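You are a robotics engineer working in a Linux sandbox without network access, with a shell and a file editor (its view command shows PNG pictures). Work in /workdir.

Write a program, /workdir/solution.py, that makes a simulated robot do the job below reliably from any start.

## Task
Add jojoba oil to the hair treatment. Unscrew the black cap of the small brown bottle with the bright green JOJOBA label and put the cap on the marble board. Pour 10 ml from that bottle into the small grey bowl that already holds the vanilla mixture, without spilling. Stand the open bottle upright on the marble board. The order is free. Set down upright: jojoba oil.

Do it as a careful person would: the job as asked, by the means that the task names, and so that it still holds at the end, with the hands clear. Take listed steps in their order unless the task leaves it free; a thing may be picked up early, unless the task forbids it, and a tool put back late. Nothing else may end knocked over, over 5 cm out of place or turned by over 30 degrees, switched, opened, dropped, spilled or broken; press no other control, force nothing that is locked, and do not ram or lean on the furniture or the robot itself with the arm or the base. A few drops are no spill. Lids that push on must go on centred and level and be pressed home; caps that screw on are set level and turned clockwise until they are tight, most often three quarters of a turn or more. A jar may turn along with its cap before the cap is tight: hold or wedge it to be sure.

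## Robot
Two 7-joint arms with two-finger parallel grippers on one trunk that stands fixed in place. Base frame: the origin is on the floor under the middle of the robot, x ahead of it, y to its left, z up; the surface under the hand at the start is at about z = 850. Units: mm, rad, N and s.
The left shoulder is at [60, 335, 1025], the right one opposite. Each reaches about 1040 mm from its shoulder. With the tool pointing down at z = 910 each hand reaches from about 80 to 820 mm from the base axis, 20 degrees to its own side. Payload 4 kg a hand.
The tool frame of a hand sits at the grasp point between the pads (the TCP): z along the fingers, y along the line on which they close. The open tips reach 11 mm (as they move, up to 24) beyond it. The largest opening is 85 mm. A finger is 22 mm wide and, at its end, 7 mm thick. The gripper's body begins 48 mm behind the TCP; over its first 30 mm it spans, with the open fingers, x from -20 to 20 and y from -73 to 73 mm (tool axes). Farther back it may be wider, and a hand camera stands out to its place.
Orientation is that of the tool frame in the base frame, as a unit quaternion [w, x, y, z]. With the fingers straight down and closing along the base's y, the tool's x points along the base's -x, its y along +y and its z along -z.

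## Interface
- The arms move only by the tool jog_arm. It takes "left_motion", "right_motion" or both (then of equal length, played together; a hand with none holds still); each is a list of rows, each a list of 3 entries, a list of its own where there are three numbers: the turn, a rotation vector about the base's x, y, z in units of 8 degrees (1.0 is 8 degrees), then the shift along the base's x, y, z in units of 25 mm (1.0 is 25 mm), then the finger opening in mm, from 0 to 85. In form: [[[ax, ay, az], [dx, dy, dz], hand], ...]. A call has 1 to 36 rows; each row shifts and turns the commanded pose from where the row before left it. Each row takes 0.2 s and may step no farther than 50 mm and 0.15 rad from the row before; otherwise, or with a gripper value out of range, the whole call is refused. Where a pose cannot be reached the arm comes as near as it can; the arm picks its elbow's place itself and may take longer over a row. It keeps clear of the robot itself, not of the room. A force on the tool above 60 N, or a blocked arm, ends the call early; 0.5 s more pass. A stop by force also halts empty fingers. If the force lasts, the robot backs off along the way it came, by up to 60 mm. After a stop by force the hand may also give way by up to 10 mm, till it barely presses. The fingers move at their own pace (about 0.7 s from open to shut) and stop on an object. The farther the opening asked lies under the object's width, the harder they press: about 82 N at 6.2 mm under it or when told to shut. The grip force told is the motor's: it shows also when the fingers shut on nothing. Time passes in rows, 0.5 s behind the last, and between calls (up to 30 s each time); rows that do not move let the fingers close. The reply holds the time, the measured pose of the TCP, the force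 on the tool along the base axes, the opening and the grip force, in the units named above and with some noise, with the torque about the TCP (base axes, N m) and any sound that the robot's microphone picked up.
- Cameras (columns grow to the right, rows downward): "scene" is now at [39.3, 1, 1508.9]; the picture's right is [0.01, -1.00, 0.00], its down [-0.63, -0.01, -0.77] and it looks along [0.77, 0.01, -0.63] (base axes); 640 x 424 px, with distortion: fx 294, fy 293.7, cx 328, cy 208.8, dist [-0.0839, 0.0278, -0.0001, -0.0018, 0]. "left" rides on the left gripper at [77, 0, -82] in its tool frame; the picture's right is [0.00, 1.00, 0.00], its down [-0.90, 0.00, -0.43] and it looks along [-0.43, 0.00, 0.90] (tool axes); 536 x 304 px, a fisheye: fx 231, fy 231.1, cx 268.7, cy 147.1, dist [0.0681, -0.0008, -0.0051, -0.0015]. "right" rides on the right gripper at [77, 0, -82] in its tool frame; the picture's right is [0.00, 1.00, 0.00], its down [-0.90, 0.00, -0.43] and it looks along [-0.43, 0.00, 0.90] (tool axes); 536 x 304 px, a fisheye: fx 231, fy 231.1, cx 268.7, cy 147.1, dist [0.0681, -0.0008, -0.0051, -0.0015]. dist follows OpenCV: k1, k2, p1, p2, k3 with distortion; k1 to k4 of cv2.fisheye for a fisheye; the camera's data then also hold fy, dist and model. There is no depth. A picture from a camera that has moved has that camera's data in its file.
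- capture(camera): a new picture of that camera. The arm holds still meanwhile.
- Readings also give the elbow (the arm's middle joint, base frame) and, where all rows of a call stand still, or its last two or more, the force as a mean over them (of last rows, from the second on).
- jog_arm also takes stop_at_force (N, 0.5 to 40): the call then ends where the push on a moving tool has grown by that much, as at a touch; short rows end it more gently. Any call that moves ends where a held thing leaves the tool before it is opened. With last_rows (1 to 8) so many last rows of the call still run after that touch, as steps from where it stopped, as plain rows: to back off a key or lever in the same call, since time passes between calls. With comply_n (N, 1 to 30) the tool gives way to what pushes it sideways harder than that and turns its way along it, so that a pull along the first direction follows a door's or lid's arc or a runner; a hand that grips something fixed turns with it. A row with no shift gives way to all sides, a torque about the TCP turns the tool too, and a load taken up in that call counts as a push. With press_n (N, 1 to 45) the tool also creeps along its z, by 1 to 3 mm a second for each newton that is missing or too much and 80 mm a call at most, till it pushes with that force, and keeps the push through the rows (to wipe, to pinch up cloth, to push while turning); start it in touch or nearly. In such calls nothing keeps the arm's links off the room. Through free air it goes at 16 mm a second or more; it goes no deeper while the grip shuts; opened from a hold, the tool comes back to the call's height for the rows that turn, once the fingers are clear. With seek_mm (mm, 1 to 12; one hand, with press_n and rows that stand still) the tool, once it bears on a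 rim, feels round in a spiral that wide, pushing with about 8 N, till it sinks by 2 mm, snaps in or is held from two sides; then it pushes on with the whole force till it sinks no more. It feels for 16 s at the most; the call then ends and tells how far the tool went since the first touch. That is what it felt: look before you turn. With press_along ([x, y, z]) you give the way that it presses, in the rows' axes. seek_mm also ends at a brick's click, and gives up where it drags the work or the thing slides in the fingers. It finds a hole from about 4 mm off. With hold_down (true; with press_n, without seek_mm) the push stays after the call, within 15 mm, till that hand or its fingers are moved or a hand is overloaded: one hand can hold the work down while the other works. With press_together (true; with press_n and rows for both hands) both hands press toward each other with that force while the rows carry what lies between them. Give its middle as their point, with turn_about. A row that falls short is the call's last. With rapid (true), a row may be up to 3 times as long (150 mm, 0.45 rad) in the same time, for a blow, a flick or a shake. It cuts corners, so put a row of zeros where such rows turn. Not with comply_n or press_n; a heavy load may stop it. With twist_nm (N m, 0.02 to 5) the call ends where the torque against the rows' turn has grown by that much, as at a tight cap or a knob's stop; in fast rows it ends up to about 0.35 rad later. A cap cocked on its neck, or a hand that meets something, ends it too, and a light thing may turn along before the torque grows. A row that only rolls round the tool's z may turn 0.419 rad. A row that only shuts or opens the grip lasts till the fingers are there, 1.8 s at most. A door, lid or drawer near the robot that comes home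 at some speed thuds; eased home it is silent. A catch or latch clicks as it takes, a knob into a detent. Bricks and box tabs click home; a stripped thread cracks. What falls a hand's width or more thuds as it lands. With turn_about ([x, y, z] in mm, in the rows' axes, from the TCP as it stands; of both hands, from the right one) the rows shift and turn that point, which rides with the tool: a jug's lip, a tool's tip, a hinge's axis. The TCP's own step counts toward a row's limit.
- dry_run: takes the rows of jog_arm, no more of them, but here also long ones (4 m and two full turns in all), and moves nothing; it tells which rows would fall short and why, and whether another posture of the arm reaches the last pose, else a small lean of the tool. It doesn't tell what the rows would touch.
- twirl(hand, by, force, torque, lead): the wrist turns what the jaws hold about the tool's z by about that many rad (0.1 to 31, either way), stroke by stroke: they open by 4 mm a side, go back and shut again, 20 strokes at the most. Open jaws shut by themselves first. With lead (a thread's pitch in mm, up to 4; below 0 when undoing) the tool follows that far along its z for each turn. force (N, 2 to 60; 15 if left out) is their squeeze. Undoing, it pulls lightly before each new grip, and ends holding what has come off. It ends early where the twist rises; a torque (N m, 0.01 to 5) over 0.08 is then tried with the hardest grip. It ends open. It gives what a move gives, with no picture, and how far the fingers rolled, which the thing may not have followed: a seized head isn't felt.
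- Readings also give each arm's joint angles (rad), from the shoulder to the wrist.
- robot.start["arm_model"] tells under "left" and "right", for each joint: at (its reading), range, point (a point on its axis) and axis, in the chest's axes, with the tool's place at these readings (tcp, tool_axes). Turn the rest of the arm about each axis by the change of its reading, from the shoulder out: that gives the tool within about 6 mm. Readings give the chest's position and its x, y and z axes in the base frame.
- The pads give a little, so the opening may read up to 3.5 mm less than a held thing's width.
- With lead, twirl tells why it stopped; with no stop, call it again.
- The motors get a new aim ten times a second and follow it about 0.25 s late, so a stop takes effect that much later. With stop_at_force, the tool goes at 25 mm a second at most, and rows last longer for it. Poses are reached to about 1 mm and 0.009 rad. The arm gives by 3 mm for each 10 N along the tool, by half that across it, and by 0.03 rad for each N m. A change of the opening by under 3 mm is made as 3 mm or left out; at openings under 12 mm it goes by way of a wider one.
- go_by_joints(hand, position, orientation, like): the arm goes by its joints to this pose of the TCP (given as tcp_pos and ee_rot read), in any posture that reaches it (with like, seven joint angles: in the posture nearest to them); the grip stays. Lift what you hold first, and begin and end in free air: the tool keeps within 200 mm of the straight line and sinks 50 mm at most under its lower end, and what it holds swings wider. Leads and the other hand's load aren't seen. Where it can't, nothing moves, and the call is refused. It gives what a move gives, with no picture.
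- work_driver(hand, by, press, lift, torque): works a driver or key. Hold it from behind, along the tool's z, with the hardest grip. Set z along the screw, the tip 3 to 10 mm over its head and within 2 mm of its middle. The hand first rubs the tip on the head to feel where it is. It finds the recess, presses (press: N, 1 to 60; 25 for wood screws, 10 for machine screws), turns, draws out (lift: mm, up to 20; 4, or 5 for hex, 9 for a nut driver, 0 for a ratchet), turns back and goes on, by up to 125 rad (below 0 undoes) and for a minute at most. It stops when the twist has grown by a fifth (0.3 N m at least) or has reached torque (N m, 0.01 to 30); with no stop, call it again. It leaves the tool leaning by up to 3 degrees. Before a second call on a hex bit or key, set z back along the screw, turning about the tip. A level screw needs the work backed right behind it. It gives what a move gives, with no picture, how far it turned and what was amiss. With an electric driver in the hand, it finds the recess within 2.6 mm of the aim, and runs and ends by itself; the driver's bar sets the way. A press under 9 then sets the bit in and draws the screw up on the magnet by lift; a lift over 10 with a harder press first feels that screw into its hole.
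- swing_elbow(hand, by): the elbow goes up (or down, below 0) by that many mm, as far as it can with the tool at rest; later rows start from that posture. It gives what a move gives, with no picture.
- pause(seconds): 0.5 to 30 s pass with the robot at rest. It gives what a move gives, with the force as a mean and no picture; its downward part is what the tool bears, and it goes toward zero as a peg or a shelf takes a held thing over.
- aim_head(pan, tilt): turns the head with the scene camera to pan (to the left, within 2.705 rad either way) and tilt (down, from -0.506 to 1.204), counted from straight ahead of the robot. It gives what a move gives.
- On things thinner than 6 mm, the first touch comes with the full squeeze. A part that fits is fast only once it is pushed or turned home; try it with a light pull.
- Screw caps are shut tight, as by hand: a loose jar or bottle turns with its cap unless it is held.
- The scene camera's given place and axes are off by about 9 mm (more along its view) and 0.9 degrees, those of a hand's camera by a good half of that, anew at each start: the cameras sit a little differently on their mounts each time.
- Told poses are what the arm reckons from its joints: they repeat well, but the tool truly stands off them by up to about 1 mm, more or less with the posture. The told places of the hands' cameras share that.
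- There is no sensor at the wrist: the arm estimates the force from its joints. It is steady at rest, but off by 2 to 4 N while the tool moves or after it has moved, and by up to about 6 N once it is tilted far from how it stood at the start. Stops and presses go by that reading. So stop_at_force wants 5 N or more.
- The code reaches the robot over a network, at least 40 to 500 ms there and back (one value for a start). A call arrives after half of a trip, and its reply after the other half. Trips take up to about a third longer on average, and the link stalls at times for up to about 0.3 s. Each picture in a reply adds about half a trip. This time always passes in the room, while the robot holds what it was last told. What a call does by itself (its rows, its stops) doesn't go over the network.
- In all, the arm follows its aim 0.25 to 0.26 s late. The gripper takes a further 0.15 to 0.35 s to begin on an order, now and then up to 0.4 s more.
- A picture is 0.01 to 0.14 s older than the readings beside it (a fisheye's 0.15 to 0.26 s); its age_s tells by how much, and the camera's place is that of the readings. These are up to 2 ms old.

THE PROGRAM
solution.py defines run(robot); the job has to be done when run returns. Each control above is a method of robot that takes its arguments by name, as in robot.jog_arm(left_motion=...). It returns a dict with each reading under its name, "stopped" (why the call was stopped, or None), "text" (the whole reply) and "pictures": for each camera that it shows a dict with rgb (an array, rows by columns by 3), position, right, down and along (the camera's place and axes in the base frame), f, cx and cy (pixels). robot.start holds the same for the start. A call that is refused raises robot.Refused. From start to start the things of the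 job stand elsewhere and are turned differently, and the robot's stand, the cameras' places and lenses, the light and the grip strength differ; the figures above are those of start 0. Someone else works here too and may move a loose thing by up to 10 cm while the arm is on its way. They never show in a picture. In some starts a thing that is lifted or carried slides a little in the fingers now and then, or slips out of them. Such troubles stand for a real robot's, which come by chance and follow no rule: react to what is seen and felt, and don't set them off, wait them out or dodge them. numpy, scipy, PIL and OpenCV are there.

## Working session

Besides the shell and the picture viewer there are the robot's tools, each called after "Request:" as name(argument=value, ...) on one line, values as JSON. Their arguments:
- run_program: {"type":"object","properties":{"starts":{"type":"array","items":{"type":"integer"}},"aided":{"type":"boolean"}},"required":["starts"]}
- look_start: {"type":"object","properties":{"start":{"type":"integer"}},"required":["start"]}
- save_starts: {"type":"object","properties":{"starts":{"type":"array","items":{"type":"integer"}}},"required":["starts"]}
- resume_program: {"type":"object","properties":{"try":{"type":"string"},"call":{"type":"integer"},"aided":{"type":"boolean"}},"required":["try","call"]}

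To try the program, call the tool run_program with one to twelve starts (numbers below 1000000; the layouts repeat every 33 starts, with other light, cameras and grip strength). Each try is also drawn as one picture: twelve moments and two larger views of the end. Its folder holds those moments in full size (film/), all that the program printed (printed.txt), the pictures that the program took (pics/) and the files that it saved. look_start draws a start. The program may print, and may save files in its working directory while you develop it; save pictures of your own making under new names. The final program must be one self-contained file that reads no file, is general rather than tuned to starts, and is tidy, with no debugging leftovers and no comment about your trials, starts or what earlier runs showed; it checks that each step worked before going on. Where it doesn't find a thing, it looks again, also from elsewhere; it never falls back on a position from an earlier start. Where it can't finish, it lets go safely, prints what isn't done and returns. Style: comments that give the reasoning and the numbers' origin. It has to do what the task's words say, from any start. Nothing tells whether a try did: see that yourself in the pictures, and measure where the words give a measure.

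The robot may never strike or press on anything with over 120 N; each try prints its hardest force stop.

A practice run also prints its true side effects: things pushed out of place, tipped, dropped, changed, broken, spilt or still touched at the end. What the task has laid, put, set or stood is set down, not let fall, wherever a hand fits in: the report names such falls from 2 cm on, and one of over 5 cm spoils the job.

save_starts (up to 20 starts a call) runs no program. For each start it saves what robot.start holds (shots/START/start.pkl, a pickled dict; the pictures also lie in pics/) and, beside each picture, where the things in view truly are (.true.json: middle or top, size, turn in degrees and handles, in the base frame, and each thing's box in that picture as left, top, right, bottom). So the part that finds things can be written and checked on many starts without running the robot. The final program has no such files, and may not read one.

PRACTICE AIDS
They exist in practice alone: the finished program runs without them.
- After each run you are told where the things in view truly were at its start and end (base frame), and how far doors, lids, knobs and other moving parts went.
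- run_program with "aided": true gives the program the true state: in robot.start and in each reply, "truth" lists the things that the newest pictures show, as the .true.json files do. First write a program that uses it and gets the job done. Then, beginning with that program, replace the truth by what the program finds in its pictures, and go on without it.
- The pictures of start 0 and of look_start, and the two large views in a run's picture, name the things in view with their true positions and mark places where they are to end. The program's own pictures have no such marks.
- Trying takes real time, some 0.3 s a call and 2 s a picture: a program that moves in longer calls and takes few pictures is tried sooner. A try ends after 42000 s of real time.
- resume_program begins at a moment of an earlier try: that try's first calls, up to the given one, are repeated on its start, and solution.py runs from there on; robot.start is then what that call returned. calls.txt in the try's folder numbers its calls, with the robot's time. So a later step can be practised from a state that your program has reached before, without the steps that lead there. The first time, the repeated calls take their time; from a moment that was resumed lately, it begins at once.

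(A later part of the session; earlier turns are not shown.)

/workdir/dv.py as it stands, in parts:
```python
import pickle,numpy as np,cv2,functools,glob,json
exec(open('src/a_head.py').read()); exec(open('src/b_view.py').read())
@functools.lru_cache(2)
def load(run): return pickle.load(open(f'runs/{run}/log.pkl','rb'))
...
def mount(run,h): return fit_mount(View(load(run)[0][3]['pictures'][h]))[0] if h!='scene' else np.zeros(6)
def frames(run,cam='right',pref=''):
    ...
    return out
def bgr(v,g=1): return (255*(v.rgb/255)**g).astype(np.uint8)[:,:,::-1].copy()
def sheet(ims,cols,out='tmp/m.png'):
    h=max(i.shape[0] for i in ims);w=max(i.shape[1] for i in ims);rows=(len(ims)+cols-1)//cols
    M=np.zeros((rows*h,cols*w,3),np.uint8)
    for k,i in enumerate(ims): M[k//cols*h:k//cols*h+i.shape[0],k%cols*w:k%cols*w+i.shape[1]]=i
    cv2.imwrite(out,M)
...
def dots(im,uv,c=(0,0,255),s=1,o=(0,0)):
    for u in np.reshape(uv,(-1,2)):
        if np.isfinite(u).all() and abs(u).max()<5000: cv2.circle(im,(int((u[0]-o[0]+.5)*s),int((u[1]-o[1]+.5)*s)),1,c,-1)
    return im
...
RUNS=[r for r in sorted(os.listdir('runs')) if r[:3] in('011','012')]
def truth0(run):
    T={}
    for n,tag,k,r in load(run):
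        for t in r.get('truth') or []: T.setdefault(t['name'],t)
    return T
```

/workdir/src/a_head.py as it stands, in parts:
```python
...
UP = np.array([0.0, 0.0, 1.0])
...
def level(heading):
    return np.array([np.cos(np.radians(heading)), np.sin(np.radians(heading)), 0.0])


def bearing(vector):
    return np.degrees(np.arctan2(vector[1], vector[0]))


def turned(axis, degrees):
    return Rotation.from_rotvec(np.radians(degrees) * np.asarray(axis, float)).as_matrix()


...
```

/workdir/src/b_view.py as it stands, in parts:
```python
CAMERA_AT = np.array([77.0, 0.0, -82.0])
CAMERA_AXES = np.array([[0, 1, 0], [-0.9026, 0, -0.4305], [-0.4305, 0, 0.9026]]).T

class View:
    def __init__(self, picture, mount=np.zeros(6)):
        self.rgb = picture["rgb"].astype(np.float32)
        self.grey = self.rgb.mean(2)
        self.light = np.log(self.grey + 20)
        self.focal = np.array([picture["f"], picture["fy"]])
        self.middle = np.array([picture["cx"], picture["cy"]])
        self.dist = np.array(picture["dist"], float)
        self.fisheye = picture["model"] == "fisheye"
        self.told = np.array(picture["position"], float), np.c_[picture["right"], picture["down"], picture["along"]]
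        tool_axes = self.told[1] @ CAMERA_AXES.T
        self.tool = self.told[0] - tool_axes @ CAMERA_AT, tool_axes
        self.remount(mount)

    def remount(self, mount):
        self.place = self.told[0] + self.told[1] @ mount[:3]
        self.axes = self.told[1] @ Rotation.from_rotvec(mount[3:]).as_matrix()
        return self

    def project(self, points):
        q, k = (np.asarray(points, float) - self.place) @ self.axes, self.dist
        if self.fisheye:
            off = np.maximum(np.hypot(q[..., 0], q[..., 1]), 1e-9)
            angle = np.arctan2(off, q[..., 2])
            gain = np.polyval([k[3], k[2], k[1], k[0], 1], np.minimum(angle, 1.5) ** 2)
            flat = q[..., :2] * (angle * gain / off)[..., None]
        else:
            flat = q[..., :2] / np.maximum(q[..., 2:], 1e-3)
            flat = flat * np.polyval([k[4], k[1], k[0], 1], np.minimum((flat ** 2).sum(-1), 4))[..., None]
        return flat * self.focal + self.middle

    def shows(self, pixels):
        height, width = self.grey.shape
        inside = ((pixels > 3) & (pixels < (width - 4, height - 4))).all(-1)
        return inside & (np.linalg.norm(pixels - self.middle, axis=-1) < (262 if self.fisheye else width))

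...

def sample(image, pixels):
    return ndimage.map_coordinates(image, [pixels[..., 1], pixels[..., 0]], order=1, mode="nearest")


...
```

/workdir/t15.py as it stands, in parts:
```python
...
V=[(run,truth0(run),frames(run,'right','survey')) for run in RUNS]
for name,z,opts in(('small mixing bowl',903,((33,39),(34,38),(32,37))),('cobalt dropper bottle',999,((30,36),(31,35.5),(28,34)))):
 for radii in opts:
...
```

View /workdir/tmp/m.png

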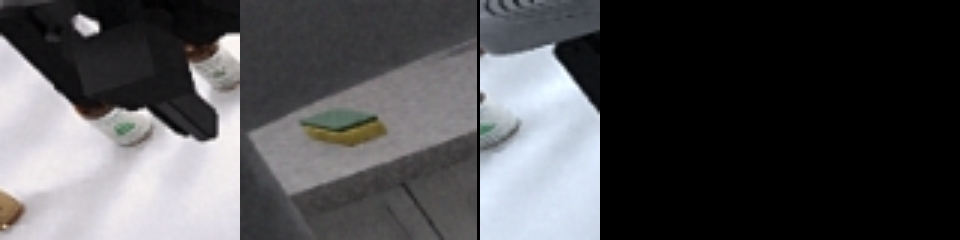

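```bash
cd /workdir; cp src/b_view.py tmp/b_view_old.py; python - <<'E'
s=open('src/b_view.py').read()
a=s.index('class View'); 
s=s[:a]+'''class View:
    def __init__(self, picture, mount=np.zeros(6)):
        self.logs = np.log(picture["rgb"].astype(np.float32) + 20)
        self.light = self.logs.mean(2)
        red, green, self.blue = np.moveaxis(self.logs - self.logs[self.light > np.median(self.light)].mean(0), 2, 0)
        self.green, self.yellow = np.minimum(green - (red + self.blue) / 2, 3 * (green - red)), (red + green) / 2 - self.blue
        self.focal = np.array([picture["f"], picture["fy"]])
        self.middle = np.array([picture["cx"], picture["cy"]])
        self.dist = np.array(picture["dist"], float)
        self.fisheye = picture["model"] == "fisheye"
        self.told = np.array(picture["position"], float), np.c_[picture["right"], picture["down"], picture["along"]]
        tool_axes = self.told[1] @ CAMERA_AXES.T
        self.tool = self.told[0] - tool_axes @ CAMERA_AT, tool_axes
        self.remount(mount)

    def remount(self, mount):
        self.axes = self.told[1] @ Rotation.from_rotvec(-mount[3:]).as_matrix()
        self.place = self.told[0] - self.axes @ mount[:3]
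        return self

'''+s[s.index('    def project'):s.index('def sample')].replace('self.grey.shape','self.light.shape')+'''def sample(layer, pixels):
    return ndimage.map_coordinates(layer, [pixels[..., 1], pixels[..., 0]], order=1, mode="nearest")


def motions(*ranges):
    return np.stack(np.meshgrid(*ranges, *[0.0] * (6 - len(ranges))), -1).reshape(-1, 6)


def moved(frame, motion):
    return frame[0] + frame[1] @ motion[:3], frame[1] @ Rotation.from_rotvec(motion[3:]).as_matrix()


def fit_outline(view, frame, lines, guesses, spread):
    points, cuts = np.vstack([line for _, line in lines]), np.cumsum([len(line) for _, line in lines])[:-1]

    def project(trials):
        local = points @ Rotation.from_rotvec(-trials[:, 3:]).as_matrix() + trials[:, None, :3]
        return view.project(frame[0] + local @ frame[1].T)

    def read(pixels):
        return np.hstack([sample(layer, part) for (layer, _), part in zip(lines, np.split(pixels, cuts, axis=1))])

    run = np.vstack([np.gradient(part, axis=0) for part in np.split(project(np.zeros((1, 6)))[0], cuts)])
    normals = run[:, ::-1] * (1, -1) / np.linalg.norm(run, axis=1, keepdims=True)
    pixels = project(guesses)
    motion = guesses[np.argmax((read(pixels + 2 * normals) - read(pixels - 2 * normals)).clip(-0.7, 0.7).mean(1))]
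    for reach in (4, 2):
        pixels, steps = project(motion[None])[0], np.arange(-reach - 2, reach + 2.01, 0.1)
        rise = 10 * ndimage.gaussian_filter1d(read(pixels + steps[:, None, None] * normals), 7, axis=0, order=1)[20:-20]
        edges, sharp = pixels + steps[20 + rise.argmax(0), None] * normals, (rise.max(0) > 0.02) & view.shows(pixels)

        def misfit(trial):
            return np.r_[((project(trial[None])[0] - edges) * normals).sum(1)[sharp] / 0.4, trial / spread]

        fit = least_squares(misfit, motion, loss="cauchy", x_scale=spread, diff_step=None)
        motion = fit.x
    return motion, np.sum(abs(fit.fun[:-6]) < 2) / len(points)


def fit_mount(view):
    edges = [((-10.45, 42.6, -22.2), (-10.45, 42.6, 7.8), 12), ((-4.45, 42.6, 10.8), (6, 42.6, 10.8), 8),
             ((9, 44.1, 10.8), (9, 49.25, 10.8), 6), ((9, 50.75, 9.3), (9, 50.75, 6.3), 2)]
    lines = [np.linspace(*edge) for edge in edges]
    lines = [(view.light, (line - CAMERA_AT) @ CAMERA_AXES) for line in lines + [line[::-1] * (1, -1, 1) for line in lines]]
    guesses = motions(range(-15, 16), range(-15, 16), range(-20, 21, 2))
    return fit_outline(view.remount(np.zeros(6)), view.told, lines, guesses, np.array([20, 20, 20, 0.005, 0.005, 0.005]))
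'''
open('src/b_view.py','w').write(s)
d=open('dv.py').read().replace("(255*(v.rgb/255)**g)","(255*((np.exp(v.logs)-20).clip(0,255)/255)**g)"); open('dv.py','w').write(d)
E
cat > t20.py <<'E'
from dv import *
import dv
old={}; exec(open('src/a_head.py').read()+open('tmp/b_view_old.py').read(),old)
D=[];Q=[]
for s in range(33):
    st=pickle.load(open(f'shots/{s}/start.pkl','rb'))
    for h in('left','right'):
        p=st['pictures'][h]; v=View(p); m,q=fit_mount(v); v.remount(m); o=old['View'](p); mo,qo=old['fit_mount'](o); o.remount(mo)
        D.append(np.r_[(v.place-o.place)@o.axes,np.degrees(Rotation.from_matrix(o.axes.T@v.axes).as_rotvec())]); Q.append((q,qo))
D=np.array(D);print(D.mean(0).round(2),D.std(0).round(2),abs(D).max(0).round(2),np.min(Q,0),np.median(Q,0))
E
time python t20.py
```

```text
[ 0.06  0.78  0.22  0.44 -0.02  0.  ] [0.23 0.51 0.21 0.29 0.1  0.04] [0.89 1.85 0.91 1.02 0.36 0.1 ] [0.85714286 0.78571429] [0.96428571 0.96428571]
real	0m21.028s
user	0m19.615s
sys	0m1.572s
```

```bash
cd /workdir; python - <<'E'
s=open('src/b_view.py').read()
a=s.index('        self.logs ='); b=s.index('        self.focal')
s=s[:a]+'''        rgb = picture["rgb"].astype(np.float32)
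        self.rgb = rgb * 200 / rgb[rgb.mean(2) >= np.median(rgb.mean(2))].mean(0)
        red, green, self.blue = np.moveaxis(self.rgb, 2, 0)
        self.grey = self.rgb.mean(2)
        self.light = np.log(self.grey + 20)
        self.green, self.yellow = green - (red + self.blue) / 2, (red + green) / 2 - self.blue
'''+s[b:]
s=s.replace(".clip(-0.7, 0.7)",".clip(-60, 60)").replace("rise.max(0) > 0.02","rise.max(0) > 2").replace("[(view.light, (line","[(view.grey, (line").replace(", diff_step=None","")
open('src/b_view.py','w').write(s)
d=open('dv.py').read().replace("(np.exp(v.logs)-20).clip(0,255)","v.rgb.clip(0,255)"); open('dv.py','w').write(d)
E
python t20.py
cat >> src/c_find.py <<'E'


def arc(radius, height, first, last, count):
    return np.array([radius * level(angle) + height * UP for angle in np.linspace(first, last, count)])


def bottle_lines(view, capped):
    radius, top = (CR, CT) if capped else (MR, MT)
    return [(view.blue, arc(radius, top, 90, -90, 19)), (view.green, arc(LR, LZ, 135, 225, 11))]
CR,CT,MR,MT,LR,LZ=11.1,85,9.6,82,16.7,3.5
E
cat > t21.py <<'E'
from dv import *
exec(open('src/c_find.py').read())
# residual of each line against the true pose, in mm, by kind of view
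D={}
for run in RUNS:
    for v in frames(run,'right'):
        if 'jojoba oil bottle' not in v.fresh or not v.tag.startswith(('take_b','unscrew')): continue
        t=v.T['jojoba oil bottle']; foot=np.r_[t['centre'][:2],t['foot_top_z'][0]]; capped=v.tag.startswith('take_b') and v.i<30
        if v.tag.startswith('take_b') and not capped: continue
        frame=foot,turned(UP,bearing(foot-v.place)); L=bottle_lines(v,capped)
        m,q=fit_outline(v,frame,L,motions(range(-12,13),range(-8,9)),np.array([50,50,1e-3,1e-4,1e-4,1e-4]))
        m1,q1=fit_outline(v,frame,L[:1],m[None],np.array([50,50,1e-3,1e-4,1e-4,1e-4]))
        m2,q2=fit_outline(v,frame,L[1:],m[None],np.array([50,50,1e-3,1e-4,1e-4,1e-4]))
        m3,q3=fit_outline(v,frame,L,m[None],np.array([50,50,50,1e-4,.5,1e-4]))
        D.setdefault(v.tag,[]).append([*m[:2],q,m1[0],q1,m2[0],q2,m3[0],m3[2],np.degrees(m3[4]),q3,np.linalg.norm(foot-v.place)])
np.set_printoptions(linewidth=200,suppress=True,precision=2)
for k,d in D.items(): print(k,len(d),'\n  mean',np.mean(d,0),'\n  sd  ',np.std(d,0))
E
python t21.py
```

```text
[ 0.04 -0.06  0.02 -0.03 -0.02  0.  ] [0.12 0.13 0.05 0.07 0.05 0.02] [0.45 0.56 0.17 0.28 0.18 0.08] [0.85714286 0.78571429] [0.98214286 0.96428571]
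take_bottle:396 3 
  mean [  1.42  -0.29   0.99   1.14   1.     1.96   1.     7.19 -14.03   2.56   1.   357.9 ] 
  sd   [0.68 0.35 0.02 0.71 0.   0.68 0.   1.43 4.32 0.82 0.   1.74]
take_bottle:399 3 
  mean [  1.08  -0.25   0.92   0.82   0.96   1.29   1.     2.01  -1.62   1.85   1.   202.11] 
  sd   [0.43 0.26 0.11 0.77 0.05 0.21 0.   0.36 0.61 0.34 0.   1.69]
take_bottle:403 3 
  mean [  0.29  -0.54   0.83   0.23   0.93   0.63   0.97   0.93  -1.28   0.96   0.96 147.73] 
  sd   [0.7  0.44 0.24 0.77 0.1  0.31 0.04 0.33 0.53 0.19 0.04 1.34]
take_bottle:408 3 
  mean [  0.35  -0.58   0.83   0.23   0.96   0.78   1.     1.05  -1.12   0.68   0.98 147.83] 
  sd   [0.55 0.32 0.17 0.55 0.05 0.33 0.   0.26 0.31 0.17 0.03 1.19]
unscrew:427 3 
  mean [ -0.96  -0.8    0.44  -1.25   0.7    0.73   0.94   2.18  -6.95   4.77   0.93 147.96] 
  sd   [0.64 0.46 0.06 0.81 0.02 0.33 0.04 0.33 0.85 1.2  0.03 1.54]
take_bottle:398 12 
  mean [  0.8   -0.17   1.     0.64   1.     1.06   1.     5.13 -10.98   2.19   1.   358.07] 
  sd   [1.26 0.77 0.   1.24 0.   1.33 0.   1.98 3.42 0.65 0.   5.38]
take_bottle:401 12 
  mean [  0.38  -0.17   0.96   0.15   0.98   0.5    0.98   1.14  -1.52   1.86   1.   201.92] 
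  sd   [0.64 0.88 0.08 0.89 0.03 0.6  0.03 0.77 0.75 0.7  0.   5.72]
take_bottle:405 12 
  mean [  0.16  -0.1    0.86   0.1    0.98   0.22   0.98   0.4   -1.04   1.     0.99 147.81] 
  sd   [0.77 0.65 0.15 0.81 0.05 0.65 0.04 0.71 0.6  0.36 0.01 5.46]
take_bottle:410 12 
  mean [  0.38  -0.07   0.91   0.42   0.99   0.51   0.96   0.69  -0.91   0.86   0.98 148.12] 
  sd   [0.65 0.72 0.13 0.8  0.03 0.7  0.04 0.74 0.48 0.36 0.03 5.44]
unscrew:429 12 
  mean [ -1.12   0.17   0.44  -1.36   0.73   0.38   0.99   1.66  -6.27   4.27   0.96 148.18] 
  sd   [0.66 0.54 0.07 0.7  0.02 0.66 0.03 0.77 1.1  1.24 0.04 5.55]
```

```bash
cd /workdir; cat > t22.py <<'E'
from dv import *
exec(open('src/c_find.py').read())
S={True:[],False:[]}; ims=[]
for run in RUNS:
    F=frames(run,'right'); c=[v for v in F if v.tag.startswith('take_b')][3]; o=[v for v in F if v.tag.startswith('unscrew')][0]
    t=c.T['jojoba oil bottle']; foot=np.r_[t['centre'][:2],850.]; frame=foot,turned(UP,bearing(foot-c.place))
    m,q=fit_outline(c,frame,bottle_lines(c,True),motions(range(-5,6),range(-5,6)),np.array([50,50,1e-3,1e-4,1e-4,1e-4]))
    frame=moved(frame,m); S[True].append((c,frame)); S[False].append((o,frame))
    if len(ims)<4:
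        for v,cp in((c,True),(o,False)):
            im=cv2.resize(bgr(v,.6)[80:280,205:335],None,fx=4,fy=4,interpolation=cv2.INTER_CUBIC)
            for _,l in bottle_lines(v,cp): dots(im,v.project(frame[0]+l@frame[1].T),(255,0,255),4,(205,80))
            ims.append(im)
sheet(ims,4)
# offset of each model point along its normal, px
for cp in(True,False):
    R=[]
    for v,f in S[cp]:
        r=[]
        for layer,l in bottle_lines(v,cp):
            p=v.project(f[0]+l@f[1].T); run=np.gradient(p,axis=0); n=run[:,::-1]*(1,-1)/np.linalg.norm(run,axis=1,keepdims=True)
            st=np.arange(-7,7.01,.1); g=ndimage.gaussian_filter1d(sample(layer,p+st[:,None,None]*n),7,axis=0,order=1); r+=list(st[g.argmax(0)])
        R.append(r)
    print(cp,np.median(R,0).round(1).tolist(),'\n',np.std(R,0).round(1).tolist())
E
python t22.py
```

```text
True [-0.5, -0.5, -0.3, -0.3, -0.2, -0.2, -0.0, -0.0, 0.1, 0.1, 0.1, 0.1, -0.0, -0.0, -0.1, -0.2, -0.3, -0.4, -0.2, 0.1, -0.0, 0.2, 0.1, 0.3, 0.4, 0.1, 0.4, 0.3, 0.3, 0.3] 
 [0.3, 0.3, 0.4, 0.4, 0.4, 0.5, 0.4, 0.5, 0.5, 0.5, 0.6, 0.5, 0.5, 0.5, 0.5, 0.5, 0.4, 0.4, 0.4, 0.5, 0.4, 0.5, 0.6, 0.7, 0.7, 0.5, 0.5, 0.5, 0.6, 0.5]
False [3.2, 3.1, 2.9, 4.0, 4.7, 5.1, 5.0, 5.0, 4.8, 4.4, 4.0, 3.2, 2.3, 1.5, 0.7, -0.3, -1.3, -2.5, -3.8, 0.2, 0.8, 1.2, 1.7, 2.2, 2.1, 2.8, 2.6, 2.5, 2.5, 2.5] 
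 [0.8, 1.4, 0.9, 0.9, 0.8, 0.7, 0.7, 0.8, 0.9, 1.0, 1.1, 1.2, 1.2, 1.1, 1.1, 0.9, 0.9, 0.9, 0.8, 0.7, 0.9, 0.8, 0.8, 0.9, 0.8, 0.8, 0.7, 0.8, 0.9, 0.8]
```

View /workdir/tmp/m.png

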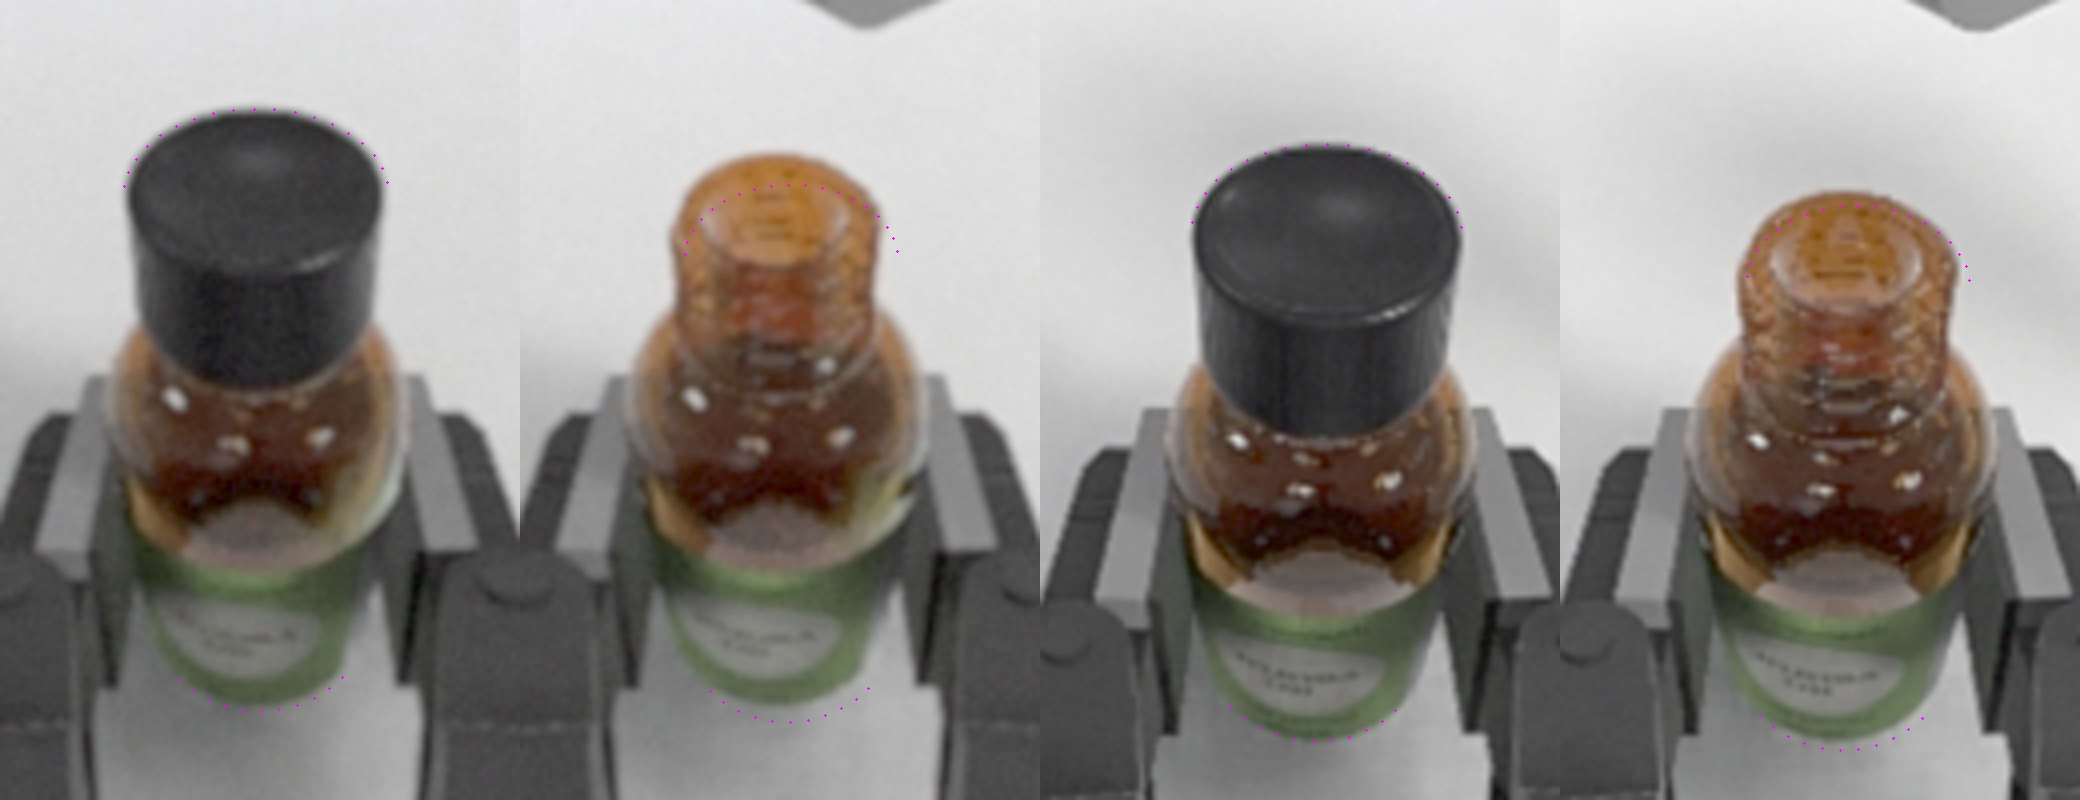

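```bash
cd /workdir; cat > t22.py <<'E'
from dv import *
exec(open('src/c_find.py').read())
np.set_printoptions(linewidth=200,suppress=True,precision=2)
S=[]
CR,CT,LZ=10.9,85.2,3.9
for run in RUNS:
    F=frames(run,'right'); c=[v for v in F if v.tag.startswith('take_b')][3]; o=[v for v in F if v.tag.startswith('unscrew')][0]
    t=c.T['jojoba oil bottle']; foot=np.r_[t['centre'][:2],850.]; frame=foot,turned(UP,bearing(c.tool[1][:,2]))
    m,q=fit_outline(c,frame,bottle_lines(c,True),motions(range(-5,6),range(-5,6)),np.array([50,50,1e-3,1e-4,1e-4,1e-4]))
    f=moved(frame,m); R=o.tool[1]@c.tool[1].T; S.append((c,f,o,(o.tool[0]+R@(f[0]-c.tool[0]),R@f[1])))
FREE=np.array([50,50,50,1e-4,.5,1e-4])
def stat(k,cp):
    M=[]
    for s in S:
        m,q=fit_outline(s[k],s[k+1],bottle_lines(s[k],cp),motions(range(-3,4)),FREE); M.append([*m[:3],np.degrees(m[4]),q])
    return f'{np.mean(M,0)} sd {np.std(M,0)}'
print('cap',stat(0,True))
for MR,MT in((9.6,82),(9.0,82),(8.8,82.5),(9.0,82.5),(9.2,82)): print(MR,MT,stat(2,False))
E
python t22.py
```

```text
cap [ 0.1   0.01 -0.13  0.07  0.98] sd [0.56 0.03 0.44 0.27 0.02]
9.6 82 [ 1.24 -0.15 -5.81  3.88  0.94] sd [0.71 0.23 1.45 1.57 0.06]
9.0 82 [ 0.51 -0.14 -1.89  0.78  0.96] sd [0.66 0.14 1.1  0.92 0.04]
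8.8 82.5 [ 0.41 -0.12 -0.98 -0.38  0.97] sd [0.66 0.12 1.14 0.87 0.04]
9.0 82.5 [ 0.67 -0.14 -2.23  0.51  0.97] sd [0.67 0.13 1.23 1.02 0.04]
9.2 82 [ 0.79 -0.14 -3.33  1.89  0.95] sd [0.67 0.16 1.3  1.22 0.04]
```

```bash
cd /workdir; sed -i 's/^CR,CT,MR,MT,LR,LZ=.*/CR,CT,MR,MT,LR,LZ=10.9,85.2,8.75,82,16.7,3.9/' src/c_find.py; cat > t23.py <<'E'
from dv import *
import time
exec(open('src/c_find.py').read())
np.set_printoptions(linewidth=200,suppress=True,precision=1)
G=motions(np.arange(-15,16,1.),0,range(-15,16,3),0,np.radians(np.arange(-15,16,1.5)))
FREE=np.array([5,1,5,.01,.08,1e-4]); A=[]
for run in RUNS:
    F=frames(run,'right'); c=[v for v in F if v.tag.startswith('take_b')][3]
    t=c.T['jojoba oil bottle']; foot=np.r_[t['centre'][:2],850.]; frame=foot,turned(UP,bearing(c.tool[1][:,2]))
    m,q=fit_outline(c,frame,bottle_lines(c,True),motions(range(-5,6),range(-5,6)),np.array([50,50,1e-3,1e-4,1e-4,1e-4]))
    f=moved(frame,m); n=0
    for v in F:
        if v.i<30 or not 25<v.last['right_gripper_width']<40: continue
        R=v.tool[1]@c.tool[1].T; g=v.tool[0]+R@(f[0]-c.tool[0]),R@f[1]
        mid=g[0]+g[1]@(34*UP),g[1]; L=[(a,l-34*UP) for a,l in bottle_lines(v,False)]
        t0=time.time(); m,q=fit_outline(v,mid,L,G,FREE); dt=time.time()-t0
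        h=moved(mid,m); tr=(np.array(v.T['jojoba oil bottle']['centre'])-(g[0]+41*g[1][:,2]))@g[1]
        lip=(h[0]+48*h[1][:,2]-g[0]-82*g[1][:,2])@g[1]; A.append([*(m[:3]-tr),np.degrees(m[4]),q,*lip])
        if (abs(m[:3]).max()>2.5 or abs(m[4])>.04 or q<.7 or abs(tr).max()>3) and n<4: n+=1; print(run[9:],v.i,v.tag,m[:3],np.degrees(m[3:5]),round(q,2),'true',tr,'jojoba oil bottle' in v.fresh)
print(np.median(A,0),np.percentile(np.abs(A),95,axis=0),len(A),dt)
E
python t23.py
```

```text
1 48 pour:493 [ 10.4   0.2 -14.1] [-0.1 14.5] 1.0 true [-0.   0.2 -0.3] True
1 50 pour:495 [ 2.   0.  -3.2] [0.  1.4] 0.83 true [ 0.8  0.6 -0. ] True
1 59 pour:500 [ 1.1  0.  -4.2] [0.1 2.6] 0.97 true [-1.3  0.5  0. ] True
1 62 pour:500 [ 1.6  0.1 -4.9] [0.1 3.4] 0.97 true [-1.1  0.6  0.2] True
14 48 pour:493 [ 1.3 -0.2 -2.9] [0.  2.1] 1.0 true [-1.5 -0.4 -0.4] True
14 53 pour:500 [ 1.9  0.1 -3.7] [0.4 2.7] 1.0 true [-1.2 -0.3  0.1] True
14 56 pour:500 [ 1.7  0.  -3.4] [0.3 2.5] 1.0 true [-1.  -0.7  1.1] True
14 59 pour:500 [ 1.4  0.  -3.1] [0.3 2.1] 1.0 true [-0.6 -1.   0.5] True
0 46 pour:493 [ 1.8 -0.1 -2.5] [-0.2  1.9] 1.0 true [ 0.5  0.  -0.1] True
0 48 pour:495 [-3.3  0.  -4.6] [0.  1.7] 0.97 true [-4.3 -0.3 -1.4] True
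0 50 pour:497 [-3.2 -0.1 -4.7] [-0.2  1.8] 0.97 true [-4.8  0.3 -1.8] True
0 53 pour:502 [-4.2 -0.1 -3. ] [ 0.  -0.1] 0.93 true [-5.   0.1 -2.5] True
10 48 pour:495 [ 2.  -0.3 -3.2] [-0.3  2.2] 0.93 true [-0.3  0.5  0. ] True
12 54 pour:497 [ 4.  -0.2 -6.9] [0.3 5.2] 1.0 true [ 0.2 -0.3 -0. ] True
12 57 pour:502 [ 4.1 -0.1 -6.9] [0.4 5.1] 1.0 true [ 0.2  0.1 -0.4] True
12 60 pour:502 [ 4.1 -0.2 -6.9] [0.3 5. ] 1.0 true [-0.4  0.6  0.4] True
12 63 pour:502 [ 3.4 -0.1 -5.8] [0.3 3.9] 1.0 true [0.3 0.  0.1] True
13 33 unscrew:429 [ 2.6 -0.1 -3.7] [0.3 2.6] 1.0 true [-1.   0.9  0. ] True
2 33 unscrew:429 [ 1.7 -0.1 -3. ] [-0.2  1.6] 1.0 true [-0.9 -0.2 -0.1] True
2 48 pour:495 [ 4.3 -0.1 -6.9] [-0.1  5.4] 0.97 true [-0.5  0.7  0.1] True
2 50 pour:497 [ 1.9 -0.1 -3.1] [-0.2  1.7] 1.0 true [-0.3  1.   0.6] True
2 53 pour:502 [ 5.  -0.1 -8.6] [-0.1  6.5] 1.0 true [-1.   1.   0.9] True
3 46 pour:493 [ 1.8  0.  -2.9] [0.4 1.5] 1.0 true [-0.3  0.8 -0.1] True
3 80 pour:502 [ 3.2  0.1 -5.6] [0.4 3.7] 1.0 true [-0.9 -0.6  0.4] True
3 89 pour:502 [ 5.7  0.1 -9.5] [0.6 7. ] 1.0 true [-1.1 -1.   0.3] True
3 98 pour:502 [  6.    0.3 -10.1] [0.7 7.7] 1.0 true [-0.2 -0.9  0.7] True
4 80 pour:502 [-2.5  0.2  2.2] [ 0.  -1.3] 0.97 true [-1.6  2.2  1.2] True
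4 83 pour:502 [-3.2  0.3  3.3] [-0.1 -2.1] 0.83 true [-2.2  1.6  1. ] True
4 86 pour:502 [-3.3  0.2  3.3] [-0.1 -2.1] 0.9 true [-1.7  1.6  0.2] True
4 89 pour:502 [-2.8  0.1  2.5] [ 0.  -1.5] 0.97 true [-1.8  1.   0.6] True
5 50 pour:497 [ 2.2 -0.2 -3. ] [-0.2  2.2] 1.0 true [-0.1  0.7 -0.2] True
5 65 pour:502 [ 3.7 -0.1 -5.1] [-0.3  4.5] 1.0 true [0.2 0.8 0.9] True
5 71 pour:502 [ 3.6 -0.1 -5. ] [-0.3  4.4] 1.0 true [0.4 0.7 0.9] True
5 74 pour:502 [ 3.6 -0.2 -5. ] [-0.3  4.4] 1.0 true [0.  0.1 0.2] True
6 53 pour:502 [ 1.2 -0.  -2.6] [-0.2  1.5] 0.97 true [ 0.2 -0.7  0.5] True
6 56 pour:502 [ 1.4  0.1 -2.8] [0.  1.6] 1.0 true [-0.3  0.2  0.2] True
6 59 pour:502 [ 1.2  0.1 -2.6] [-0.1  1.4] 1.0 true [ 0.1 -0.6  0.9] True
6 65 pour:502 [ 1.2  0.1 -2.6] [-0.1  1.5] 1.0 true [-0.4 -0.4  0.2] True
7 86 pour:502 [ 2.8  0.2 -4.6] [-0.2  3.7] 0.97 true [-0.3 -0.6  0.4] True
7 89 pour:502 [ 1.5  0.  -2.7] [0.1 2. ] 0.9 true [ 0.  -1.   0.3] True
8 46 pour:493 [ 2.6  0.1 -4.5] [0.2 3.3] 1.0 true [ 0.5 -1.  -0. ] True
8 59 pour:502 [ 2.7  0.2 -4.7] [0.4 3.6] 1.0 true [ 1.8 -0.8  1.5] True
8 62 pour:502 [ 2.7  0.3 -4.7] [0.5 3.6] 1.0 true [ 2.1 -0.5  0.7] True
8 65 pour:502 [ 2.8  0.1 -4.8] [0.3 3.6] 1.0 true [1.7 0.2 0.6] True
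9 33 unscrew:429 [ 3.6  0.1 -5.2] [-0.4  3.7] 0.97 true [ 0.6  0.1 -0.3] True
9 44 pour:493 [ 2.8 -0.  -4. ] [-0.4  2.4] 1.0 true [ 0.5  0.4 -0.7] True
9 48 pour:493 [ 3.3  0.1 -4.9] [-0.3  3.4] 1.0 true [ 0.3 -0.3 -0.6] True
[ 0.8 -0.1 -1.9  0.6  1.   1.  -0.1 -2.1] [4.5 1.4 7.2 5.3 1.  8.6 0.4 7.1] 290 0.03433632850646973
```

```bash
cd /workdir; python - <<'E'
s=open('src/b_view.py').read()
s=s.replace("green - (red + self.blue) / 2,","green - red,")
s=s.replace('''    motion = guesses[np.argmax((read(pixels + 2 * normals) - read(pixels - 2 * normals)).clip(-60, 60).mean(1))]
''','''    contrast = (read(pixels + 2 * normals) - read(pixels - 2 * normals)).clip(-60, 60).mean(1)
    motion = guesses[np.argmax(contrast - 0.3 * np.linalg.norm(guesses / spread, axis=1))]
''')
a=s.index('        def misfit'); b=s.index('def fit_mount')
s=s[:a]+'''        def misfit(trial):
            across = ((project(trial[None])[0] - edges) * normals).sum(1)[sharp] / 0.4
            return np.r_[np.sign(across) * np.sqrt(np.log1p(across ** 2)), trial / spread]

        fit = least_squares(misfit, motion, x_scale=spread)
        motion = fit.x
    return motion, np.sum(abs(fit.fun[:-6]) < 1.3) / len(points)


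'''+s[b:]
open('src/b_view.py','w').write(s)
s=open('src/c_find.py').read()
s=s.replace("(view.green, arc(LR, LZ, 135, 225, 11))]","(view.green, arc(LR, LZ, 135, 225, 11)), (view.green, arc(LR, LT, 220, 140, 11))]")+"LT=44\n"
open('src/c_find.py','w').write(s)
E
python t20.py
cat > t24.py <<'E'
src=open('t22.py').read(); exec(src[:src.index('FREE=')].replace("bottle_lines(c,True)","bottle_lines(c,True)[:1]"))
for k,cp in((0,True),(2,False)):
    R=[];A=[]
    for s in S:
        v,f=s[k],s[k+1]; r=[];a=[]
        for layer,l in bottle_lines(v,cp):
            p=v.project(f[0]+l@f[1].T); run=np.gradient(p,axis=0); n=run[:,::-1]*(1,-1)/np.linalg.norm(run,axis=1,keepdims=True)
            st=np.arange(-7,7.01,.1); g=ndimage.gaussian_filter1d(sample(layer,p+st[:,None,None]*n),7,axis=0,order=1); r+=list(st[g.argmax(0)]); a+=list(10*g.max(0))
        R.append(r);A.append(a)
    print(cp,np.median(R,0).round(1).tolist(),'\n',np.std(R,0).round(1).tolist(),'\n',np.min(A,0).round().astype(int).tolist())
E
python t24.py
```

```text
[ 0.13 -0.14  0.07 -0.08 -0.06  0.01] [0.28 0.54 0.23 0.3  0.12 0.04] [0.91 2.06 0.92 1.11 0.37 0.16] [0.85714286 0.78571429] [0.98214286 0.96428571]
True [-0.0, -0.1, -0.1, -0.1, -0.1, -0.0, -0.0, -0.0, 0.1, -0.0, 0.1, 0.1, -0.0, -0.0, -0.0, -0.1, -0.2, -0.1, -0.0, -0.3, -0.3, -0.4, -0.1, 0.1, 0.5, -0.1, 0.2, -0.0, 0.1, 0.3, -2.1, -2.2, -2.3, -2.7, -2.8, -2.9, -2.9, -2.7, -2.4, -2.0, -2.0] 
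 [0.2, 0.2, 0.1, 0.1, 0.1, 0.1, 0.1, 0.1, 0.1, 0.1, 0.1, 0.2, 0.1, 0.1, 0.1, 0.1, 0.1, 0.2, 0.3, 0.9, 0.7, 0.9, 0.8, 1.2, 1.1, 0.8, 0.9, 0.9, 0.8, 0.8, 1.0, 0.8, 0.8, 0.9, 0.9, 0.9, 1.0, 0.9, 0.8, 0.8, 0.8] 
 [52, 52, 51, 50, 51, 50, 51, 49, 48, 50, 50, 52, 51, 52, 52, 51, 51, 51, 49, 2, 2, 2, 2, 2, 2, 2, 3, 3, 3, 3, 2, 3, 4, 4, 5, 6, 6, 7, 6, 5, 3]
False [-0.9, -1.3, -1.3, -1.2, -1.1, -1.0, -1.0, -1.0, -1.0, -1.1, -1.0, -1.1, -1.1, -1.2, -1.2, -1.0, -0.5, 0.1, 0.7, -0.4, -0.2, -0.0, -0.2, 0.1, -0.0, -0.1, -0.2, 0.1, -0.2, 0.1, -2.0, -2.2, -2.5, -2.7, -2.6, -2.9, -2.8, -2.6, -2.5, -2.2, -1.8] 
 [0.4, 0.4, 0.3, 0.3, 0.2, 0.2, 0.2, 0.2, 0.2, 0.2, 0.2, 0.2, 0.2, 0.2, 0.2, 0.3, 0.3, 0.3, 0.4, 0.9, 0.8, 1.0, 0.7, 0.9, 0.8, 0.8, 0.8, 0.8, 0.7, 0.7, 0.7, 0.9, 0.8, 0.9, 1.0, 0.9, 0.9, 0.9, 0.9, 0.8, 0.8] 
 [44, 48, 48, 48, 47, 44, 45, 47, 49, 49, 49, 48, 48, 46, 45, 47, 42, 40, 44, 3, 3, 3, 2, 3, 3, 3, 3, 4, 4, 4, 2, 3, 5, 6, 6, 7, 8, 8, 7, 5, 4]
```

```bash
cd /workdir; sed -i 's/^LT=44/LT=41/; s/^CR,CT,MR,MT,LR,LZ=.*/CR,CT,MR,MT,LR,LZ=10.9,85.2,8.75,81.6,16.7,3.9/' src/c_find.py; sed -i 's/^FREE=np.array(\[5,1,5,.01,.08,1e-4\])/FREE=np.array([5,1,5,.01,.03,1e-4])/; s/n<4/n<2/' t23.py; sed -i 's/rise.max(0) > 2/rise.max(0) > 1.5/' src/b_view.py; python t23.py
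cat > t25.py <<'E'
from dv import *
exec(open('src/c_find.py').read())
src=open('src/b_view.py').read()
V=[(truth0(run),load(run)[0][3]['pictures']['right'],[r['pictures']['right'] for n,t,k,r in load(run) if n=='capture' and k['camera']=='right' and t.startswith('survey')]) for run in RUNS]
for sp in(.0001,.002,.005,.01,.02):
    exec(src.replace('0.005, 0.005, 0.005',f'{sp},{sp},{sp}')); E=[]
    for T,p0,ps in V:
        m=fit_mount(View(p0))[0]
        for p in ps:
            v=View(p,m); f=np.r_[T['small mixing bowl']['centre'][:2],903.],np.eye(3)
            mm,q=fit_outline(v,f,[(v.grey,arc(35.1,0,0,-350,36))],motions(range(-8,9),range(-8,9)),np.array([50,50,1e-3,1e-4,1e-4,1e-4])); E.append((mm[:3]@v.axes)[:2])
    print(sp,np.mean(E,0).round(2),np.std(E,0).round(2),np.abs(E).max(0).round(1))
E
python t25.py
```

```text
1 33 unscrew:427 [ 4.6  0.2 -5.9] [0.3 5.3] 0.83 true [0.5 0.3 0. ] True
1 46 pour:491 [ 4.7  0.1 -5.8] [0.1 4.9] 0.95 true [ 0.6  0.6 -0. ] True
12 33 unscrew:427 [ 3.3 -0.4 -5.5] [-0.   5.2] 0.93 true [-0.8  0.7  0.2] True
14 33 unscrew:427 [ 4.2  0.  -5.9] [0.5 5.4] 0.9 true [-0.7  0.4 -0.6] True
14 46 pour:491 [ 4.3 -0.2 -5.8] [0.2 5.1] 0.88 true [-0.1 -0.3 -0.4] True
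0 33 unscrew:429 [ 3.4  0.1 -4.4] [-0.3  5. ] 0.88 true [ 0.  -0.4  0.4] True
0 46 pour:493 [ 3.4  0.  -4.1] [-0.4  4.3] 0.9 true [ 0.5  0.  -0.1] True
10 33 unscrew:429 [ 4.3 -0.1 -6.3] [-0.4  5.8] 0.93 true [-0.1 -0.2 -0.1] True
10 46 pour:493 [ 4.5 -0.  -6.4] [-0.4  5.6] 0.93 true [-0.  -0.   0.3] True
12 33 unscrew:429 [ 3.4 -0.1 -5.4] [0.2 5. ] 0.9 true [-0.4 -0.   0.4] True
12 50 pour:493 [ 3.3 -0.1 -5.2] [0.2 4.7] 0.9 true [0.2 0.1 0.2] True
13 33 unscrew:429 [ 5.2 -0.2 -6.7] [0.4 6.4] 0.95 true [-1.   0.9  0. ] True
2 33 unscrew:429 [ 4.2 -0.2 -6.1] [-0.3  4.7] 0.93 true [-0.8 -0.4 -0.1] True
2 46 pour:493 [ 4.1 -0.1 -6. ] [-0.2  4.6] 0.9 true [-0.6 -0.4  0.1] True
3 33 unscrew:429 [ 3.4 -0.1 -5.4] [0.1 4.2] 0.88 true [-0.5  0.3 -0.1] True
3 46 pour:493 [ 3.5  0.  -5.6] [0.4 4.4] 0.93 true [-0.4  0.8 -0.1] True
4 33 unscrew:429 [ 1.9  0.  -4.4] [0.2 5. ] 0.93 true [-1.8 -0.5  0.3] True
4 46 pour:493 [ 1.9 -0.  -4.4] [0.1 4.9] 0.93 true [-1.8 -0.5 -0.3] True
5 33 unscrew:429 [ 4.1 -0.2 -5.2] [-0.2  5.2] 0.93 true [-0.   0.3 -0.6] True
5 46 pour:493 [ 4.2 -0.2 -5.2] [-0.3  5. ] 0.9 true [-0.1  0.9  0.3] True
6 33 unscrew:429 [ 3.7  0.2 -5.2] [-0.1  4.5] 0.93 true [-0.8 -0.5 -0.4] True
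6 46 pour:493 [ 3.7  0.2 -5.3] [-0.3  4.6] 0.95 true [-0.1 -1.1 -0.2] True
7 33 unscrew:429 [ 3.7  0.3 -5.6] [-0.5  5.1] 0.93 true [-0.1 -0.4  0. ] True
7 46 pour:493 [ 3.6  0.3 -5.4] [-0.5  4.8] 0.93 true [ 0.1 -0.1 -0.2] True
8 33 unscrew:429 [ 3.1  0.1 -5. ] [0.1 4.4] 0.85 true [ 0.9 -1.3  0.1] True
8 46 pour:493 [ 3.2  0.2 -5.1] [0.2 4.4] 0.9 true [ 0.5 -1.  -0. ] True
9 33 unscrew:429 [ 5.2  0.1 -7.1] [-0.6  6.2] 0.95 true [ 0.7  0.1 -0.3] True
9 44 pour:493 [ 5.3  0.2 -7. ] [-0.5  5.8] 0.95 true [ 0.5  0.3 -0.7] True
[ 4.  -0.  -6.   5.2  0.9  7.8  0.  -6. ] [5.2 1.5 7.4 6.4 1.  9.6 0.7 7.2] 290 0.044541120529174805
0.0001 [ 0.01 -0.41] [2.6  2.01] [7.8 5.3]
0.002 [ 0.32 -0.54] [2.27 1.95] [7.8 5.2]
0.005 [ 0.35 -1.04] [2.21 1.65] [8.2 4.8]
0.01 [ 0.12 -1.57] [1.68 1.54] [4.6 4.9]
0.02 [ 0.07 -2.21] [1.74 1.71] [4.5 5.7]
```

```bash
cd /workdir; sed -i 's/^LT=41/LT=47/' src/c_find.py; sed -i 's/0.005, 0.005, 0.005/0.008, 0.008, 0.008/' src/b_view.py; python t23.py; python t24.py | grep -v '^ '
```

```text
1 111 put_bottle:534 [-1.3 -0.3 -0.7] [ 0.1 -0.3] 0.68 true [-1.9  0.1 -0.1] True
14 103 pour:508 [-7.7  0.1  0.3] [0.3 1.7] 0.95 true [-8.4 -0.3  1.2] True
14 105 pour:510 [-8.1  0.   0.9] [0.3 1.5] 0.93 true [-7.8 -0.   0.4] True
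0 48 pour:495 [-4.7  0.1 -2.1] [ 0.3 -0.1] 0.93 true [-4.2 -0.3 -1.4] True
0 50 pour:497 [-4.7 -0.1 -2.2] [ 0.  -0.1] 0.93 true [-4.8  0.3 -1.8] True
12 106 pour:512 [-2.7  0.1 -1. ] [0.4 0.2] 0.93 true [-2.4 -0.1 -0.7] True
12 109 put_bottle:535 [-2.5  0.1 -1.1] [ 0.6 -0.1] 0.93 true [-2.5  0.6 -0.7] True
[ 0.2 -0.1 -0.5  0.1  1.  -0.  -0.2 -0.2] [1.6 1.4 1.7 0.9 1.  4.9 0.4 2.1] 290 0.03977704048156738
True [-0.0, -0.1, -0.1, -0.1, -0.1, -0.0, -0.0, -0.0, 0.1, -0.0, 0.1, 0.1, -0.0, -0.0, -0.0, -0.1, -0.2, -0.1, -0.0, -0.4, -0.2, -0.3, -0.0, 0.2, 0.6, 0.2, 0.3, 0.1, 0.3, 0.5, 0.2, 0.1, 0.4, 0.4, 0.1, -0.1, -0.0, 0.2, 0.1, 0.2, 0.3] 
False [-0.4, -1.0, -0.8, -0.5, -0.3, -0.2, -0.2, -0.1, -0.1, -0.2, -0.2, -0.3, -0.3, -0.4, -0.5, -0.3, 0.1, 0.6, 1.1, -0.3, -0.0, 0.1, -0.2, -0.0, -0.0, 0.1, -0.0, 0.3, -0.1, 0.2, -0.0, -0.3, 0.2, -0.0, 0.1, -0.1, 0.2, 0.1, 0.2, 0.2, 0.3] 
```

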